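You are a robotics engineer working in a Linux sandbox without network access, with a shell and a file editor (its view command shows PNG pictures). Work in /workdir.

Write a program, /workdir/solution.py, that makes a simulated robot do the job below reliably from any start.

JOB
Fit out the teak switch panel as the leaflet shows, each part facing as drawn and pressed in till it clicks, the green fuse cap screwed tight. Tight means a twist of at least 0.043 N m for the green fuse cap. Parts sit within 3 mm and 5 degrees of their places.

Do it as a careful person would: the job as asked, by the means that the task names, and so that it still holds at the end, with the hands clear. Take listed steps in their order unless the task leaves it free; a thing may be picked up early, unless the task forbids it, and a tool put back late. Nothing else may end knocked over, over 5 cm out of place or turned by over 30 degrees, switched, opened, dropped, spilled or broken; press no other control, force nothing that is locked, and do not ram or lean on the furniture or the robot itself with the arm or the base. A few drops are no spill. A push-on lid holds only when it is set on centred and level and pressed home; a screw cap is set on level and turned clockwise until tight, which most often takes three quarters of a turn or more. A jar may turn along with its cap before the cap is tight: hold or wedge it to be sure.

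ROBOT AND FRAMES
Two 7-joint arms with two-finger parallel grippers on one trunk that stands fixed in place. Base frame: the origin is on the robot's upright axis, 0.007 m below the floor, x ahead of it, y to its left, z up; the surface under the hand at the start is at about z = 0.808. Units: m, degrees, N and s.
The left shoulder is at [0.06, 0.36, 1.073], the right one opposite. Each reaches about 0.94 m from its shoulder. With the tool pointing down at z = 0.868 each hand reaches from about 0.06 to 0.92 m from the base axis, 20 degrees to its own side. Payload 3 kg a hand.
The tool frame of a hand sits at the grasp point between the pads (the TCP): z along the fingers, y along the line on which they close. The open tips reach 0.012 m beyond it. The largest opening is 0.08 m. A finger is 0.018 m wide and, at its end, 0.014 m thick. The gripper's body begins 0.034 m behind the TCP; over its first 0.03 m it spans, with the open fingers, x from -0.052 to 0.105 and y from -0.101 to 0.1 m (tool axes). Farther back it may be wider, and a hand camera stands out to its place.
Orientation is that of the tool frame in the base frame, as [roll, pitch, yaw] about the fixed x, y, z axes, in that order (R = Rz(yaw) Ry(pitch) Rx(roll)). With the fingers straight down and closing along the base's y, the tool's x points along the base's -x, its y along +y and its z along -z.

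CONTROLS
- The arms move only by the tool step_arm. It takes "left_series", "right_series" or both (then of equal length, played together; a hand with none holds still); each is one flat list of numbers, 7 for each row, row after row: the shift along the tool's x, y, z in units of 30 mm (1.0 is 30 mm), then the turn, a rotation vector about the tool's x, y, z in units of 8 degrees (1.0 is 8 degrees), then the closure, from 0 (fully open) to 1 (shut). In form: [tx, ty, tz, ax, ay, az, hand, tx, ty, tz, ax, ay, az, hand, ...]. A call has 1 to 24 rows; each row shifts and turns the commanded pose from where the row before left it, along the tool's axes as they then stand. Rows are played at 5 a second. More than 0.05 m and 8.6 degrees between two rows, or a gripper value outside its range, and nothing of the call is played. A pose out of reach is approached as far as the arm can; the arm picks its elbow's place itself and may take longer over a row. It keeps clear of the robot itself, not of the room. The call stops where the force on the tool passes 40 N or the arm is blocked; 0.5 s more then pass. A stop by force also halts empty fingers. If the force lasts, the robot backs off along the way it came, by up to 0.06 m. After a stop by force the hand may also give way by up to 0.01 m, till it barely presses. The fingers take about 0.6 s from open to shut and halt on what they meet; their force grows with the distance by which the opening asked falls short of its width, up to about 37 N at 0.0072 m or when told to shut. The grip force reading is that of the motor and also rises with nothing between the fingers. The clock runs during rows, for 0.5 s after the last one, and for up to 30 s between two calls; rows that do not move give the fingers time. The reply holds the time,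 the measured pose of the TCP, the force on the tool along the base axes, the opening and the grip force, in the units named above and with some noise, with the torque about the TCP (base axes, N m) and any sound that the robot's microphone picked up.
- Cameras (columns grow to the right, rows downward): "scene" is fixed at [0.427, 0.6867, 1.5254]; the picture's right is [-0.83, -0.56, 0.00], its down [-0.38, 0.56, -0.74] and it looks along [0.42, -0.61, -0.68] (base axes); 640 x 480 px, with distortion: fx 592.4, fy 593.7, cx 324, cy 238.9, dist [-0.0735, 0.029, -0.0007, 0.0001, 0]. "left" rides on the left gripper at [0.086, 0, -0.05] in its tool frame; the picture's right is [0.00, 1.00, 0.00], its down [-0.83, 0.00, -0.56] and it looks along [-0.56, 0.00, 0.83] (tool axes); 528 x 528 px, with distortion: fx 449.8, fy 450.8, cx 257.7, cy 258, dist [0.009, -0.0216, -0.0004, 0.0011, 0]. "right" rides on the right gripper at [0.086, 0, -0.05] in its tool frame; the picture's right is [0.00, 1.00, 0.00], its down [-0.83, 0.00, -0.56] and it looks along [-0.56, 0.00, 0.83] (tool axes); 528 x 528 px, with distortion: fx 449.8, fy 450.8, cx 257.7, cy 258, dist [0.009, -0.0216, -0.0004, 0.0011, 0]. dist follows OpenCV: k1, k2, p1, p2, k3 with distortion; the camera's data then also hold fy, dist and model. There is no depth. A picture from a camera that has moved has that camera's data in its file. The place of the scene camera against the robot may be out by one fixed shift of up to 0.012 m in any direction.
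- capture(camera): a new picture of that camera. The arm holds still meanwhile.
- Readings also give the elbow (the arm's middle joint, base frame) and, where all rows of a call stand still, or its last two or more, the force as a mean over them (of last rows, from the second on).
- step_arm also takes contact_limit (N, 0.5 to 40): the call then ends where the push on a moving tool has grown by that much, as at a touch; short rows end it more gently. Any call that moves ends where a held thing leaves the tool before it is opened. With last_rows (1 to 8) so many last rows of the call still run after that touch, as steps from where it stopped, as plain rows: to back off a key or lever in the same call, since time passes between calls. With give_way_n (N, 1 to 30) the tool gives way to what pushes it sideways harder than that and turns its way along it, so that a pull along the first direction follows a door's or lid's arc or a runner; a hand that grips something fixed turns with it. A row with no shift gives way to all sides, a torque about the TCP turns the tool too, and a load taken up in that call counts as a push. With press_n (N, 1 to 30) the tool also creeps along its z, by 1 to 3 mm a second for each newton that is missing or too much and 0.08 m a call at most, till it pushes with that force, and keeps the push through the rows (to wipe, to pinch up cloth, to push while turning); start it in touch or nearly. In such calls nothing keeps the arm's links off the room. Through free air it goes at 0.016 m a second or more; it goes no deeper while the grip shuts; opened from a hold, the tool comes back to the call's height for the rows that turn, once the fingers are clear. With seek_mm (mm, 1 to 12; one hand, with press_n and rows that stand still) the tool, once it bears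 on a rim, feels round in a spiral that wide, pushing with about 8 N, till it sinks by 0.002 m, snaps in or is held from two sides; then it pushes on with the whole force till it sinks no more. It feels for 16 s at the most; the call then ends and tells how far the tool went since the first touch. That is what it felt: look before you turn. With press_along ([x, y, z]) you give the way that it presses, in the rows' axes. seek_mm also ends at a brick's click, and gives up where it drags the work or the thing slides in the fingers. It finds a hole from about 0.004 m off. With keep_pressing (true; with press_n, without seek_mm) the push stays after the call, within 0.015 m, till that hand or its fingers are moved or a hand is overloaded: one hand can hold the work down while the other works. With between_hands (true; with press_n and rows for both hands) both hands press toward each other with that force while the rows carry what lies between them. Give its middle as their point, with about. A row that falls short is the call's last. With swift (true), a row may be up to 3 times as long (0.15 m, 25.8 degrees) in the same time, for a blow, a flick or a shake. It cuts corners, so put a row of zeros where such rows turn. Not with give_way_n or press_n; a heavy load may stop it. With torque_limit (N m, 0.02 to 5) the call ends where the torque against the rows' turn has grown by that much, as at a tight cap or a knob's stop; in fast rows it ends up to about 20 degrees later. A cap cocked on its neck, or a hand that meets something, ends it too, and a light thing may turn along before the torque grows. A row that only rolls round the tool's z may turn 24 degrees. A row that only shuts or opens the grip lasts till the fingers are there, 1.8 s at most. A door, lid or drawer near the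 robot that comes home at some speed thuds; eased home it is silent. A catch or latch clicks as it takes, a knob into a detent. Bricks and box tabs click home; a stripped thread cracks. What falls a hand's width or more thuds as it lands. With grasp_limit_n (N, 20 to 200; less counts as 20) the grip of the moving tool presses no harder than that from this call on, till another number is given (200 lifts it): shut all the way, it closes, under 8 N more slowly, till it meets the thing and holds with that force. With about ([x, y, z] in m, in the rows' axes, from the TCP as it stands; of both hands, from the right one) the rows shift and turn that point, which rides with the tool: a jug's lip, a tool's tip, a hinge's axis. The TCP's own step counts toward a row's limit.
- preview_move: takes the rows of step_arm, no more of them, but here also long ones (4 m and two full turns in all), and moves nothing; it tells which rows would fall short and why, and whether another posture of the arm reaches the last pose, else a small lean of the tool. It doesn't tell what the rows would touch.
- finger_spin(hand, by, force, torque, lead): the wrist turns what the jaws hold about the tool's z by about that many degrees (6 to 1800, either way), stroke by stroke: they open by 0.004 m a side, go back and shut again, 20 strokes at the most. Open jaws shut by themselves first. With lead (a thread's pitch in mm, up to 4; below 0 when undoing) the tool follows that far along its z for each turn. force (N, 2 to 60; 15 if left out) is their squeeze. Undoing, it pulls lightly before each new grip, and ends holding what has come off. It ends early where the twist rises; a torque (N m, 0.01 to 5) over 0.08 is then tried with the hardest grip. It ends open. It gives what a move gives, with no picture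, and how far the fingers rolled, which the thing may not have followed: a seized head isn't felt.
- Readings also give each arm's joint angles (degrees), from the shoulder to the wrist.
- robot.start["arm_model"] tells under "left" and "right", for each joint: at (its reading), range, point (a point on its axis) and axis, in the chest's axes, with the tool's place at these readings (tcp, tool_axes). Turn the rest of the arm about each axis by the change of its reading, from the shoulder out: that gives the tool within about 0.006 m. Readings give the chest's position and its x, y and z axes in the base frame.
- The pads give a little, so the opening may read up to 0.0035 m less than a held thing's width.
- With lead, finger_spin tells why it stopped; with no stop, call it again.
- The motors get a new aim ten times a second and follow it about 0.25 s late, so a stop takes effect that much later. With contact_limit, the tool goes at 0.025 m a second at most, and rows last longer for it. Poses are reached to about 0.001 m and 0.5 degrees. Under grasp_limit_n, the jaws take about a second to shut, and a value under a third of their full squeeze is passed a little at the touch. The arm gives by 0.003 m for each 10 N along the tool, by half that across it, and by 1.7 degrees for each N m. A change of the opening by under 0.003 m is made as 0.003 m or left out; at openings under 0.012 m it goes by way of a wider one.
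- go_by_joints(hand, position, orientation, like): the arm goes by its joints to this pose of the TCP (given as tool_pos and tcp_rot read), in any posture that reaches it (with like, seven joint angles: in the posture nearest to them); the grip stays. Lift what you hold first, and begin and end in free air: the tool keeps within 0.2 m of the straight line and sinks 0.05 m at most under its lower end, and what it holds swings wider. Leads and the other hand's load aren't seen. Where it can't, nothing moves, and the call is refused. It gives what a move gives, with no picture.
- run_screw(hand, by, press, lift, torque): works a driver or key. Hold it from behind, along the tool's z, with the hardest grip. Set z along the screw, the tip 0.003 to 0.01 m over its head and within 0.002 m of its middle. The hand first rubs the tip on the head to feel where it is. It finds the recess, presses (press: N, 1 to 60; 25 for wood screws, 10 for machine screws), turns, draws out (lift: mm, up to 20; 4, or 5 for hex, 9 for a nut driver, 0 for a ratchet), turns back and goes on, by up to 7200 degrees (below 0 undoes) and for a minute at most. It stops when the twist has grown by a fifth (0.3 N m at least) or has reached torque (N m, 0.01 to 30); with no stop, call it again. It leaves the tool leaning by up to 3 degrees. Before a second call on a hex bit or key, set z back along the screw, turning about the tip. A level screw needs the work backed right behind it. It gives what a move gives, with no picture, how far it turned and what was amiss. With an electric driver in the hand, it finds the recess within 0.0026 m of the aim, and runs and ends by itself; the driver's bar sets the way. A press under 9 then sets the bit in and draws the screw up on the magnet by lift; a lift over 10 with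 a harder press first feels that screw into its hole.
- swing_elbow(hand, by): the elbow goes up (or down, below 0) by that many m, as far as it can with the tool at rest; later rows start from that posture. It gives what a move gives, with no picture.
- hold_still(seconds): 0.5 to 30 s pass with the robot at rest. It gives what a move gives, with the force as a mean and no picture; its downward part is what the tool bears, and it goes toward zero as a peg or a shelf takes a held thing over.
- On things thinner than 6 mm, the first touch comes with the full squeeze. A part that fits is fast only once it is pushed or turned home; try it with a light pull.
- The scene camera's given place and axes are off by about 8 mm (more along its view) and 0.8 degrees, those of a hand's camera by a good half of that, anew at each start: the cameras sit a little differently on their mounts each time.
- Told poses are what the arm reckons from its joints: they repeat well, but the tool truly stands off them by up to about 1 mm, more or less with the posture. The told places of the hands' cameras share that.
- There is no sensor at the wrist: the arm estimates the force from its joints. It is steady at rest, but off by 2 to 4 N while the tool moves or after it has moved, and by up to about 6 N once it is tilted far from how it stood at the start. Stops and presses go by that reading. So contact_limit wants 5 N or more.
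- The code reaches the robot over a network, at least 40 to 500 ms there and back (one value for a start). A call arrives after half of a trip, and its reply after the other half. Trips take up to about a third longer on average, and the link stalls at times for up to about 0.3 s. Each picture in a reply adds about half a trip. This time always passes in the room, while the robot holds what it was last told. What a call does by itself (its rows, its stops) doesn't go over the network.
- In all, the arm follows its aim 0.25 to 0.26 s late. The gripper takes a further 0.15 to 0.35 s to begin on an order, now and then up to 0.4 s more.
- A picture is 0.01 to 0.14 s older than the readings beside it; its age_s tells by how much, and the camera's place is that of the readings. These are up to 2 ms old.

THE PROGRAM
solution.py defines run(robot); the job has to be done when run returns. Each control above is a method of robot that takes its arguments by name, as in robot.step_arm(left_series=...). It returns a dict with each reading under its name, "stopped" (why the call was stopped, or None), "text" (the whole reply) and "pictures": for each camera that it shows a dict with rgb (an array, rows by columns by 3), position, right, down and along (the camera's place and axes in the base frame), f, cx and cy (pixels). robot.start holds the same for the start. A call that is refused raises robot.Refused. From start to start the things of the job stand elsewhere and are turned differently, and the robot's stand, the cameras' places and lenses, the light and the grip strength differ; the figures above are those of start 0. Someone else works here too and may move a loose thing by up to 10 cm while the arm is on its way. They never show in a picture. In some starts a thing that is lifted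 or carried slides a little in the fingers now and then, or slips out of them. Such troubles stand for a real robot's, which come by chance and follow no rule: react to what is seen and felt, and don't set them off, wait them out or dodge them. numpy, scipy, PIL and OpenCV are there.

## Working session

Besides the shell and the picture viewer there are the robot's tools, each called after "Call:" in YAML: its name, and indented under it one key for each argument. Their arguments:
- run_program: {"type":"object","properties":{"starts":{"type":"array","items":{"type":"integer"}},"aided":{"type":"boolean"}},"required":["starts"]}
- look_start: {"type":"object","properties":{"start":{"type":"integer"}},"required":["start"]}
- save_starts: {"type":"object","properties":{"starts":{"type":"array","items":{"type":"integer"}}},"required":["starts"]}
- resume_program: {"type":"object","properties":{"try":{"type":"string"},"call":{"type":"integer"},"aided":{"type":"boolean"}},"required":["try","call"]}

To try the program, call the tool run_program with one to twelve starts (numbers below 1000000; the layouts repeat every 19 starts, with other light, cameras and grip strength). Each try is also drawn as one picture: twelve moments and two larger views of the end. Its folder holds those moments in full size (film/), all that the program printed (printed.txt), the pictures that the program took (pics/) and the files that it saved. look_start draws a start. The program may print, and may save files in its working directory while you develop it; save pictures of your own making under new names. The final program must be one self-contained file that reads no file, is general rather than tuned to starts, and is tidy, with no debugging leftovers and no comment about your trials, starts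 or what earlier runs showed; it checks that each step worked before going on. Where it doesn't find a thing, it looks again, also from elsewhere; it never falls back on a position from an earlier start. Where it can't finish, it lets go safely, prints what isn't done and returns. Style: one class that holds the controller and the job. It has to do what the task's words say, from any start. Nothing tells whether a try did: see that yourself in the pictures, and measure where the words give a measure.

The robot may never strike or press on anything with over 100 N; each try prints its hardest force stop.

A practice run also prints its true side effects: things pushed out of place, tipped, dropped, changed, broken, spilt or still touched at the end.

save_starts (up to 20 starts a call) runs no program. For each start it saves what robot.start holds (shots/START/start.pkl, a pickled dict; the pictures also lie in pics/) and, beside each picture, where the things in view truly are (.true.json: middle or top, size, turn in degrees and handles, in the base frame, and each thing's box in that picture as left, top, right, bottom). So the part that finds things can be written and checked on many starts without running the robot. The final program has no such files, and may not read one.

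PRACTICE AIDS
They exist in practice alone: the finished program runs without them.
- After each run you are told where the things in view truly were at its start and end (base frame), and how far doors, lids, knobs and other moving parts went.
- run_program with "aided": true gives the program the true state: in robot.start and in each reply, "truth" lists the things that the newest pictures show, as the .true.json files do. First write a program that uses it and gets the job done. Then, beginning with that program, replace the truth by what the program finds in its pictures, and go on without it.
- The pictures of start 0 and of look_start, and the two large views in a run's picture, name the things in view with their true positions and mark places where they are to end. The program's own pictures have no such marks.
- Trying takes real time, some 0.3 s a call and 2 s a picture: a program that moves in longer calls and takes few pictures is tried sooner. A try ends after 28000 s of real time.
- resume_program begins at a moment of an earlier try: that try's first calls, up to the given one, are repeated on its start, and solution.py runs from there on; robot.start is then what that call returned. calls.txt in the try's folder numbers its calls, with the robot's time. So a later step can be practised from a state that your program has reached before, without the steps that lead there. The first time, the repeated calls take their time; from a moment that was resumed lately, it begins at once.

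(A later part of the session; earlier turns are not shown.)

```bash
cd /workdir && wc -l src/*.py && cat src/e_control.py
```

```text
    97 src/a_geometry.py
   244 src/b_shapes.py
   200 src/c_vision.py
   252 src/c_vision2.py
   246 src/d_arm.py
   215 src/e_control.py
   316 src/f_looking.py
   168 src/g_planning.py
   348 src/h_job.py
  2086 total
class PanelFitter:
    """The robot's controller, what it has seen of the table, and the steps of the job.

    A step that does not work out raises RuntimeError.
    """

    def __init__(self, robot):
        self.robot, self.reply = robot, robot.start
        self.troubles = (RuntimeError, np.linalg.LinAlgError, robot.Refused)
        self.arms = [self.new_arm("right", -1), self.new_arm("left", 1)]
        self.panel = self.table = self.leaflet = self.relief = None
        self.loose, self.fitted = [], []
        self.sounds, self.balks = "", 0
        self.chance = np.random.default_rng(0)

    def new_arm(self, name, side):
        chest = rigid(np.transpose(self.reply["chest axes"]), self.reply["chest position"])
        arm = Record(name=name, side=side, shoulder=apply(chest, [0.06, 0.36 * side, 0]),
                     home=chest @ shift(0.56, 0.6 * side, 0.02) @ turn("z", 25 * side) @ DOWN,
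                     opening=OPEN, held=None, creams=[(5.1, 0.07, -0.17)], mishaps=[])
        arm.aim = self.tool(arm)
        arm.mount = arm.told_mount = inverse(arm.aim) @ camera_pose(self.reply["pictures"][name])
        return arm

    # Moving.

    def tool(self, arm):
        facing = Rotation.from_euler("xyz", self.reply[arm.name + "_tcp_rot"], degrees=True)
        return rigid(facing.as_matrix(), self.reply[arm.name + "_tool_pos"])

    def call(self, control, **arguments):
        """Calls the robot, and keeps its latest readings and what it heard."""
        reply = getattr(self.robot, control)(**arguments)
        self.sounds += " ".join(line for line in reply["text"].splitlines() if line.startswith("heard"))
        if control not in ("capture", "preview_move"):
            self.reply = reply
        return reply

    def ask(self, control, arm, **arguments):
        """Runs one of the robot's own routines, unless it refuses."""
        try:
            self.call(control, hand=arm.name, **arguments)
        except self.robot.Refused:
            return False
        arm.aim = self.tool(arm)
        return True

    def play(self, arm, poses, **options):
        """Takes the tool through poses, and tells whether it got there without a stop."""
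        for first in range(0, len(poses), 24):
            batch = [arm.aim, *poses[first:first + 24]]
            self.call("step_arm", **{arm.name + "_series": rows(batch, arm.opening)}, **options)
            arm.aim = self.tool(arm) if self.reply["stopped"] else batch[-1]
            if arm.held and "left the tool" in str(self.reply["stopped"]):
                raise RuntimeError(f"the {arm.held.name} has left the fingers")
            if self.reply["stopped"]:
                return False
        return True

    def follow(self, arm, poses):
        """A move through free air."""
        goal = poses[-1]
        for _ in range(3):
            if not self.play(arm, [*poses, goal]):
                raise RuntimeError(f"the {arm.name} arm was stopped: {self.reply['stopped']}")
            if distance(self.tool(arm), goal) < 1.5 * MM and angle(self.tool(arm), goal) < 1.2:
                return
            arm.aim = self.tool(arm)
            poses = straight(arm.aim, goal)
        raise RuntimeError(f"the {arm.name} arm falls short of its aim")

    def steer(self, arm, goal):
        """Brings the tool to a pose near by as exactly as the joints' friction allows."""
        self.follow(arm, straight(arm.aim, goal, 8 * MM) + [goal] * 2)
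        for gain in (0, 0.6, 0.6, 0, 0.6):
            error = departure(goal, self.tool(arm), goal) * UNITS
            if np.linalg.norm(error * [1, 1, 1, 0.04, 0.04, 0.04]) < 0.2 * MM:
                return
            self.play(arm, [goal @ nudge(gain * error) @ inverse(goal) @ arm.aim] * 3)

    def lift(self, arm, height):
        self.play(arm, straight(arm.aim, shift(z=height) @ arm.aim, 0.01))

    def ease(self, arm, goal, stride):
        """Goes toward a pose till something is touched, and tells how far from it that ended."""
        if not self.play(arm, straight(arm.aim, goal, stride) + [goal], contact_limit=8):
            self.play(arm, [arm.aim])
        return abs(self.tool(arm)[2, 3] - goal[2, 3])

    def set_grip(self, arm, opening):
        arm.opening = min(opening, OPEN)
        self.play(arm, [arm.aim] * 3)

    def try_travel(self, arm, goal):
        """Goes to a pose with the elbow up, if need be from a fresh posture; tells whether there was a way."""
        for other in self.arms:
            if other is not arm and distance(other.aim, other.home) > 0.02:
                self.go_home(other)
        poses = self.route(arm, goal)
        open_way = self.reaches(arm, poses)
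        if not open_way and not arm.held:
            self.go_home(arm)
            poses = self.route(arm, goal)
            open_way = self.reaches(arm, poses)
        if not open_way:
            arm.mishaps.append(goal)
            return False
        self.follow(arm, poses)
        if abs(self.reply[arm.name + "_joint angles"][2]) > 30:
            self.ask("swing_elbow", arm, by=0.2)
        return True

    def travel(self, arm, goal):
        if not self.try_travel(arm, goal):
            raise RuntimeError(f"the {arm.name} arm finds no way")

    def go_home(self, arm):
        """Takes an arm aside, and straightens its posture if it has wound itself up."""
        if not self.route(arm, arm.home):
            self.lift(arm, 0.08)
        self.play(arm, self.route(arm, arm.home) or straight(arm.aim, arm.home))
        joints, fresh = self.reply[arm.name + "_joint angles"], [25 * arm.side, 2, 0, 114, 0, 64, 0]
        if abs(np.subtract(joints, fresh)).max() > 45 and self.tool(arm)[2, 3] > arm.home[2, 3] - 0.08:
            facing = Rotation.from_matrix(arm.home[:3, :3]).as_euler("xyz", degrees=True)
            self.ask("go_by_joints", arm, position=arm.home[:3, 3].tolist(), orientation=facing.tolist(), like=fresh)
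        if distance(self.tool(arm), arm.aim) > 0.01 or angle(self.tool(arm), arm.aim) > 4:
            arm.aim = self.tool(arm)

    def reaches(self, arm, poses):
        stride = max(2, len(poses) // 23 + 1)
        series = rows([arm.aim, *poses[::-stride][::-1]], arm.opening)
        return bool(poses) and "fall short" not in self.call("preview_move", **{arm.name + "_series": series})["text"]

    def route(self, arm, goal):
        """The way to a pose that keeps best clear of the room and of the arm's limits, if there is one."""
        start, end = (np.r_[pose[:3, 3], *lean_and_yaw(pose)] for pose in (arm.aim, goal))
        yaw = start[6] + (end[6] - start[6] + 180) % 360 - 180
        load = None if arm.held is None else apply(inverse(arm.held.grasp), arm.held.form.edge[::4])
        opening = arm.opening if arm.held is None else arm.held.width
        best = Record(cost=np.inf)
        for detours in self.detours(arm, start, end):
            for end[6], stops in itertools.product((yaw, yaw - np.copysign(360, yaw - start[6])), detours):
                poses = through([start, *(np.r_[s[:6], start[6] + s[6] * (end[6] - start[6])] for s in stops), end])
                if abs(np.diff(posture(arm, poses).spin)).max() > 90:
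                    continue
                costs = self.effort(arm, poses, np.full(len(poses), opening), load, moving=True)
                granted = np.full(len(poses), min(max(costs[0], costs[-1]), 3))
                for k in (0, -1):
                    granted[abs(poses - poses[k])[:, :2].max((1, 2)) < 1e-4] = max(costs[k], granted.min())
                costs = 0.05 + (costs - granted).clip(0)
                if arm.held:
                    over = apply(inverse(self.table), poses[:, :3, 3])
                    costs += over[:, 2] + 7 * np.exp(-inland(over).clip(-0.02) / (0.6 * over[:, 2]))
                if costs.sum() < best.cost:
                    best = Record(cost=costs.sum(), poses=poses[2::2])
            if best.cost < 10:
                break
        return list(best.poses) if best.cost < HIT - BARRED else []

    def detours(self, arm, start, end):
        """Stops to go by, plain ways first. Their yaw is given as a share of the whole turn."""
        def stop(near, z, inward, upright, share):
            place = near[:2] + inward * (np.array([0.58, 0.5 * (near[1] + 0.2 * arm.side)]) - near[:2])
            return np.r_[place, max(z, near[2]), near[3:6] * (1 - upright), share]

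        def off_the_edge(near, low, high, margin, share):
            half = TABLE_HALF - margin
            place = apply(inverse(self.table), near[:3])[:2].clip(TABLE_MIDDLE - half, TABLE_MIDDLE + half)
            inner = np.r_[apply(self.table, [*place, 0])[:2], near[2:]]
            return [stop(near, low, 0, 0, share), stop(inner, low, 0, 0, share), stop(inner, high, 0, 0, share)]

        heights = self.table[2, 3] + np.array([0.055, 0.07, 0.085, 0.1, 0.125, 0.17, 0.23]) if self.panel else [0]
        plain = [[]] + [[stop(start, z, 0, 0, 0), stop(end, z, 0, 0, 1)] for z in heights]
        if arm.held:
            plain += [off_the_edge(start, low, z, margin, 0) + off_the_edge(end, low, z, margin * both, 1)[::-1]
                      for z in heights[:-1] for low in heights[:4] if low <= z
                      for margin in (0.13, 0.18) for both in (0, 1)]
        yield plain
        yield [[stop(start, z, 0, 0, 0), stop(start, z, *leaving, share), stop(end, z, *coming, 1 - share),
                stop(end, z, 0, 0, 1)]
               for z in heights[-4:] for share in (0, 0.3)
               for leaving, coming in itertools.product(((0, 1), (0.5, 0), (0.8, 1)), repeat=2)]

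    def effort(self, arm, poses, openings, load=None, moving=False):
        """What tool poses cost in nearness to the arm's limits and to things; BARRED or more rules one out."""
        stance = posture(arm, poses)
        costs = ((1 - stance.leeway).clip(0) ** 2).sum(0) + 200 * (-stance.leeway).clip(0).sum(0)
        if self.panel is None:
            return costs
        back = inverse(self.table)
        poses = back @ poses
        centres = [stance.wrist + 0.05 * stance.hinge, stance.wrist - 0.05 * stance.hinge, stance.wrist]
        centres = apply(back, np.stack(centres, 1))[:, :, None]
        groups = [(lambda k: apply_each(poses[k], finger_points(openings[k])), "load" if moving else "fingers"),
                  (lambda k: apply_each(poses[k], BODY_POINTS), "wrist" if moving else "body"),
                  (lambda k: (centres[k] + BALL_POINTS).reshape(len(k), 3 * len(BALL_POINTS), 3), "wrist")]
        if load is not None:
            groups.append((lambda k: apply_each(poses[k], load), "load"))
        for points, kind in groups:
            live = np.flatnonzero(moving | (costs < BARRED))
            costs[live] += nearness(self.relief, points(live), NEARNESS_COSTS[kind])
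        return np.where(moving | (costs < BARRED), costs, np.inf)

    def qualms(self, arm, poses):
        """A cost for tool poses that are like those at which something has gone wrong."""
        return sum(2.5 * (np.linalg.norm((poses - mishap) * [2.3, 2.3, 2.3, 6], axis=(1, 2)) < 1)
                   for mishap in arm.mishaps)

    def map_out(self, *left_out):
        """Draws the relief of all things but those left out."""
        self.relief = room_relief().copy()
        for thing in [self.panel, *self.loose, *self.fitted]:
            if not any(thing is other for other in left_out):
                raise_relief(self.relief, thing.form, inverse(self.table) @ thing.pose)
```

```bash
cd /workdir && cat src/h_job.py
```

```text
    # Handling parts.

    def hover(self, arm, tool, target):
        """Takes a picture of a thing from a little above and behind a tool pose."""
        poses = np.array([shift(z=up * MM) @ tool @ shift(z=-back * MM)
                          for up in (20, 35, 50, 70, 100) for back in (10, 25, 40, 55, 75)])
        seen = apply_each(np.linalg.inv(poses @ arm.mount), apply(target.pose, [target.form.middle]))[:, 0]
        self.map_out()
        return self.look_from(arm, poses, 20 * (seen[:, 1] / seen[:, 2]) ** 2 + 30 * seen[:, 2])

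    def straddle(self, arm, part, tool):
        """Lowers the fingers round a part, as narrow and as far to one side as its neighbours ask for."""
        width = opening_for(tool, apply(part.pose, part.form.corners))
        asides, savings = np.array([(0, 0), (0, 2), (0, 4), (-1, 2), (1, 2), (-1, 3.5), (1, 3.5)]).T * MM
        tools, openings = np.array([tool @ shift(y=y) for y in asides]), np.minimum(width - savings, OPEN)
        gaps = np.full(len(tools), 4 * MM)
        for form, pose in self.things(part):
            points = apply_each(inverse(pose) @ tools, finger_points(openings))
            gaps = np.min([gaps, *(depth(hull, points).min(1) for hull in form.hulls)], axis=0)
        best = np.argmax(gaps - 0.5 * (abs(asides) + savings / 2))
        arm.opening = openings[best]
        self.travel(arm, shift(*0.028 * across(UP, tool[:3, 1])) @ tools[best])
        if self.ease(arm, tools[best], 3 * MM) > 4 * MM:
            raise RuntimeError(f"the fingers met something over the {part.name}")

    def pick(self, plan):
        """Picks a part up, unless a close look shows that a new plan is needed."""
        arm, part = plan.arm, plan.part
        name, planned = part.name, part.pose
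        self.review(self.hover(arm, plan.pick, part), part)
        if part.name != name or distance(part.pose, planned) > 3 * MM or angle(part.pose, planned) > 8:
            return False
        tool = part.pose @ inverse(planned) @ plan.pick
        self.straddle(arm, part, tool)
        self.set_grip(arm, 0)
        width = self.reply[arm.name + "_opening"]
        if width < plan.width / 2:
            raise RuntimeError(f"the fingers missed the {name}")
        error = departure(self.tool(arm), tool, tool) * [1, 0, 1, 0, 1, 0] * UNITS
        part.grasp, part.width, part.picked, arm.held = plan.grasp @ nudge(error), width + MM, tool, part
        self.loose = [other for other in self.loose if other is not part]
        self.sounds = ""
        if self.on_panel(part) and self.ease(arm, shift(z=0.02) @ tool, 2 * MM) > 3 * MM:
            self.ease(arm, tool, 2 * MM)
            self.release(arm)
            self.balks = 0
            raise RuntimeError(f"the {name} does not come out of the panel")
        self.lift(arm, tool[2, 3] + 0.03 - arm.aim[2, 3])
        view = self.look(arm)
        self.check_square(view, part)
        self.check_hold(arm, view)
        return True

    def release(self, arm):
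        part = arm.held
        part.pose = self.tool(arm) @ inverse(part.grasp)
        arm.aim = self.tool(arm)
        self.set_grip(arm, opening_for(part.grasp, part.form.corners))
        arm.held = None
        self.loose.append(part)
        self.lift(arm, 0.04)

    def carry(self, arm, direct):
        """Takes the held part to its seat, or to a place for a new grip."""
        part, misses = arm.held, 0
        for _ in range(7):
            seat = self.seat_for(part)
            plan = self.plan(part, seat, arm, direct and misses < 3 and seat is SEATS[len(self.fitted)])
            if plan.cost >= HIT:
                break
            host, entry = self.host_of(plan, seat), seat.entry
            on_host = host and inverse(host.pose) @ plan.place
            if not self.try_travel(arm, shift(z=entry + 0.016 if host else 0.03) @ plan.place @ part.grasp):
                continue
            view = self.look(arm)
            if not self.check_hold(arm, view) or part.name != seat.name:
                continue
            if host is None:
                self.check_neighbours(view, part)
                return self.put_down(arm, plan.place)
            if self.insert(arm, self.sight(view, host, part) @ on_host, entry, misses):
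                return self.release(arm)
            misses += 1
        raise RuntimeError(f"the {part.name} does not go to its place in this grip")

    def host_of(self, plan, seat):
        """What the part is to be stuck into, if anything."""
        if plan.final:
            return self.panel
        for block in self.loose if seat.name in BLOCK_HOLES else ():
            if block.name == "block" and distance(plan.place, block.pose @ BLOCK_HOLES[seat.name]) < MM:
                return block
        return None

    def put_down(self, arm, place):
        if self.ease(arm, place @ arm.held.grasp, 2 * MM) > 4 * MM:
            raise RuntimeError(f"something lies where the {arm.held.name} was to be set down")
        self.release(arm)

    def insert(self, arm, place, entry, misses):
        """Feeds the held part in, as deep as the hand has room; tells whether it went in."""
        def entered():
            return rim[2, 3] - self.tool(arm)[2, 3] > min(depth - 1.5 * MM, 0.3 * entry + 1.5 * MM)

        part = arm.held
        rim = shift(z=entry) @ place @ part.grasp
        depths = np.arange(4 * MM, entry, MM / 2)
        costs = self.effort(arm, np.array([shift(z=-depth) @ rim for depth in depths]),
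                            np.full(len(depths), opening_for(part.grasp, part.form.corners)))
        depth = depths[costs < costs[0] + 3].max(initial=depths[0])
        self.ease(arm, shift(z=4 * MM) @ rim, 3 * MM)
        if self.tool(arm)[2, 3] - rim[2, 3] < 6 * MM:
            self.steer(arm, shift(z=4 * MM) @ rim)
            self.ease(arm, shift(z=-4 * MM - depth) @ arm.aim, MM)
            if misses and not entered():
                self.play(arm, [arm.aim] * 3, press_n=8, seek_mm=3, press_along=list(-arm.aim[2, :3]))
                arm.aim = self.tool(arm)
        if entered():
            return True
        self.lift(arm, 0.012)
        return False

    def drag(self, part, stuck):
        """Draws a part that is awkward to pinch over the cloth; tells whether it has set about that."""
        plan, planned = self.plan_drag(part, stuck), part.pose
        if plan is None:
            return False
        arm = plan.arm
        self.review(self.hover(arm, plan.tool, part), part)
        if distance(part.pose, planned) < 3 * MM:
            arm.opening = 0
            self.travel(arm, shift(z=0.015) @ plan.tool)
            if self.ease(arm, shift(z=-6 * MM) @ plan.tool, MM) > 9 * MM:
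                raise RuntimeError(f"the fingers met something over the {part.name}")
            self.play(arm, straight(arm.aim, plan.motion @ arm.aim, 4 * MM),
                      press_n=5, press_along=list(-arm.aim[2, :3]))
            arm.aim, part.pose = self.tool(arm), plan.motion @ part.pose
            self.lift(arm, 0.04)
        return True

    def rake(self, part):
        """Draws a part that is out of reach nearer with a cover frame."""
        plans = [self.plan_rake(part, frame) for frame in self.loose if frame.name == "cover frame" != part.name]
        plan = min(plans, key=lambda plan: plan.cost, default=Record(cost=HIT))
        if plan.cost >= HIT:
            raise RuntimeError(f"the {part.name} cannot be taken hold of")
        if self.pick(plan):
            arm, frame = plan.arm, plan.part
            self.map_out()
            self.travel(arm, shift(z=0.04) @ plan.place @ frame.grasp)
            view = self.look(arm)
            self.check_hold(arm, view)
            self.check_neighbours(view, frame)
            if self.ease(arm, shift(z=2 * MM) @ plan.place @ frame.grasp, 2 * MM) > 3 * MM:
                raise RuntimeError(f"the cover frame does not go round the {part.name}")
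            self.ease(arm, plan.motion @ arm.aim, 3 * MM)
            self.put_down(arm, shift(z=-2 * MM) @ arm.aim @ inverse(frame.grasp))
            self.survey()

    def come_over(self, seat, part, tips, opening):
        """Brings a hand over a part in its seat and checks the part; gives the arm and the best tool pose."""
        place = self.panel.pose @ seat.place
        self.map_out(part)
        costs = [self.effort(arm, shift(z=seat.loose) @ place @ tips, np.full(len(tips), opening))
                 + [angle(arm.aim, place @ tip) / 100 + 8 * (1 + tip[2, 2]) for tip in tips]
                 + 2 * distance(arm.aim, place) + self.qualms(arm, place @ tips) for arm in self.arms]
        arm, tip = np.unravel_index(np.argmin(costs), np.shape(costs))
        arm, tip = self.arms[arm], tips[tip]
        view = self.hover(arm, shift(z=part.pose[2, 3] - place[2, 3]) @ place @ tip, part)
        place = self.sight(view, self.panel) @ seat.place
        self.check_seated(view, part, place, seat.entry)
        arm.opening = opening
        return arm, place @ tip, part.pose[2, 3] - place[2, 3]

    def press(self, seat, part):
        """Presses a part home with the fingertips."""
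        opening, height = (v * MM for v in PRESS_SPOTS.get(part.name, (0, part.form.high[2] / MM)))
        tips = fingertips(range(90, 450, 180 if part.name in ("cover frame", "bell push") else 15), 30)
        arm, tool, proud = self.come_over(seat, part, shift(z=height + 0.01) @ tips, opening)
        self.follow(arm, straight(arm.aim, shift(z=proud) @ tool, 0.01))
        self.ease(arm, shift(z=-0.014) @ tool, 1.5 * MM)
        for _ in range(14):
            force = np.array(self.reply[arm.name + "_force"])
            if "snap" in self.sounds or force[2] > 35:
                break
            self.play(arm, [shift(*(force - [0, 0, 42]) / [6, 6, 9] * MM) @ arm.aim] * 2)
        self.lift(arm, 0.04)
        if "snap" not in self.sounds:
            self.balks += 1
            raise RuntimeError(f"the {part.name} did not click")

    def screw(self, seat, part):
        """Turns the cap till the twist stops it, and makes sure with a new grip."""
        tips = np.array([shift(z=18 * MM) @ lean(tilt, toward) @ turn("z", yaw) @ DOWN for yaw in range(0, 360, 15)
                         for tilt, toward in [(0, 0), *itertools.product((2, 4, 6), range(-30, 31, 30))]])
        arm, tool, proud = self.come_over(seat, part, tips, 30 * MM)
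        self.follow(arm, straight(arm.aim, shift(z=0.02) @ tool, 0.01))
        self.steer(arm, shift(z=proud) @ tool)
        rolled = []
        while len(rolled) < 5 and self.ask("finger_spin", arm, by=720, force=15, torque=TWIST, lead=1.5):
            rolled.append(self.reply["fingers rolled"])
            if "rose to the torque" in self.reply["text"] and len(rolled) > 1 and rolled[-1] < 20:
                self.set_grip(arm, 30 * MM)
                self.lift(arm, 0.03)
                if self.come_over(seat, part, tips, 30 * MM)[2] < MM:
                    return
                break
        self.balks += 1
        raise RuntimeError("the fuse cap did not screw down tight")

    # The job.

    def seat_for(self, part):
        return next(seat for seat in SEATS[len(self.fitted):] if seat.name == part.name)

    def on_panel(self, part):
        return (abs(apply(inverse(self.panel.pose) @ part.pose, part.form.middle)[:2]) < PANEL.high[:2]).all()

    def stands_in(self, seat, part):
        off = inverse(self.panel.pose @ seat.place) @ part.pose
        return (part.name == seat.name and np.linalg.norm(off[:2, 3]) < 4 * MM and off[2, 3] < seat.entry - 2 * MM
                and min(angle(off, alike) for alike in symmetries(part.name)) < 11)

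    def far_off(self, part):
        return min(np.linalg.norm(apply(part.pose, part.form.middle) - arm.shoulder) for arm in self.arms) > 0.9

    def choose(self, seat):
        """The plan for the handiest part for a seat.

        Parts that have strayed onto the panel come first, and so do far ones while a frame is there to rake with.
        """
        parts = [part for part in self.loose if self.on_panel(part) and part.name != "block"]
        if seat.name == "cover frame":
            parts = parts or [part for part in self.loose if self.far_off(part) and part.name in SMALL]
        parts = parts or [part for part in self.loose if part.name == seat.name]
        if not parts:
            raise RuntimeError(f"no {seat.name} is in sight")
        plans = []
        for part in sorted(parts, key=lambda part: part.pose[0, 3] - part.pose[2, 2]):
            if all(plan.cost > 8 for plan in plans):
                plans.append(self.plan(part, self.seat_for(part), direct=part.name == seat.name and self.balks < 2))
        return min(plans, key=lambda plan: plan.cost)

    def bring(self, seat):
        """Brings a part into a seat, loosely. One that has twice not gone home is taken out for a fresh start."""
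        for _ in range(14):
            for part in self.loose:
                if self.stands_in(seat, part) and self.balks < 2:
                    return part
            plan = self.choose(seat)
            if self.drag(plan.part, plan.cost >= HIT):
                continue
            if plan.cost >= HIT:
                self.rake(plan.part)
            elif self.pick(plan):
                direct, self.balks = self.balks < 2, 0
                self.carry(plan.arm, direct)
        raise RuntimeError(f"the {seat.name} does not come to lie well")

    def free_hands(self):
        """Lifts the hands clear, and sets down what they still hold."""
        for arm in self.arms:
            part, arm.held, arm.aim = arm.held, None, self.tool(arm)
            if part is None and arm.opening == 0:
                self.set_grip(arm, self.reply[arm.name + "_opening"] + PLAY)
            self.lift(arm, max(self.table[2, 3] + 0.115 - arm.aim[2, 3], 0))
            self.set_grip(arm, arm.opening)
            if part and self.reply[arm.name + "_opening"] > 2 * MM:
                arm.held = part
                self.set_aside(arm)

    def set_aside(self, arm):
        """Sets the held part down by feel on a bare spot, if it can be done, the way up that it was found."""
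        part = arm.held
        self.map_out()
        reach = apply(inverse(part.grasp), part.form.edge[::4])
        poses = np.array([shift(*apply(self.table, [*spot, 0.025])) @ turn("z", yaw) @ rigid(facing[:3, :3], [0, 0, 0])
                          for facing in (part.picked, DOWN) for spot in self.free_spots() for yaw in range(0, 360, 20)])
        shadow = apply_each(inverse(self.table) @ poses, reach) * [1, 1, 0] + [0, 0, 14.5 * MM]
        costs = self.effort(arm, poses, np.full(len(poses), part.width + 2 * PLAY)) + np.linspace(0, 8, len(poses))
        costs += nearness(self.relief, shadow, (HIT, HIT, BARRED, 2)) + BARRED * (inland(shadow).min(1) < 0.02)
        for _ in range(4):
            pose = poses[np.argmin(costs + 2 * self.qualms(arm, poses))]
            if self.try_travel(arm, shift(z=0.09) @ pose):
                if self.ease(arm, shift(z=-0.015) @ pose, 3 * MM) < 0.04:
                    self.set_grip(arm, part.width + 2 * PLAY)
                    arm.held = None
                    return self.lift(arm, 0.09)
                self.lift(arm, 0.03)
            arm.mishaps.append(pose)
        raise RuntimeError(f"there is no room to set the {part.name} down")

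    def fill(self, seat):
        """Fits a part in a seat. After any trouble it takes stock of the table and goes on from there."""
        self.sounds, self.balks = "", 0
        for attempt in range(ATTEMPTS):
            try:
                if attempt or not self.loose:
                    self.free_hands()
                    self.survey()
                part = self.bring(seat)
                (self.screw if seat.name == "fuse cap" else self.press)(seat, part)
            except self.troubles as trouble:
                print(f"Trouble: {trouble}.")
                for arm in self.arms:
                    if distance(arm.aim, arm.home) > 0.02:
                        arm.mishaps.append(arm.aim)
            else:
                part.pose = self.panel.pose @ seat.place
                self.loose = [other for other in self.loose if other is not part]
                self.fitted.append(part)
                for arm in self.arms:
                    arm.mishaps.clear()
                return
        raise RuntimeError(f"the {seat.name} could not be fitted")

    def get_ready(self):
        self.find_panel()
        poses = [self.calibrate(arm) for arm in self.arms]
        self.set_room(poses[0] @ nudge(departure(*poses[::-1], poses[0]) * UNITS / 2))

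    def withdraw(self):
        """Lets go of what is held, and takes both hands clear of the work."""
        for arm in self.arms:
            if arm.held:
                self.ease(arm, shift(z=self.table[2, 3] - arm.aim[2, 3]) @ arm.aim, 3 * MM)
                self.release(arm)
        for arm in self.arms:
            self.go_home(arm)

    def work(self):
        try:
            self.get_ready()
            while len(self.fitted) < len(SEATS):
                self.fill(SEATS[len(self.fitted)])
            self.inspect()
            print("All parts have clicked home and the fuse cap is tight.")
        except self.troubles as trouble:
            print(f"Stopping: {trouble}. Left to fit: {', '.join(self.wanted()[:-1]) or 'nothing'}.")
        for step in (self.free_hands, self.withdraw) if self.panel else ():
            try:
                step()
            except self.troubles as trouble:
                print(f"Trouble: {trouble}.")


def run(robot):
    PanelFitter(robot).work()
```

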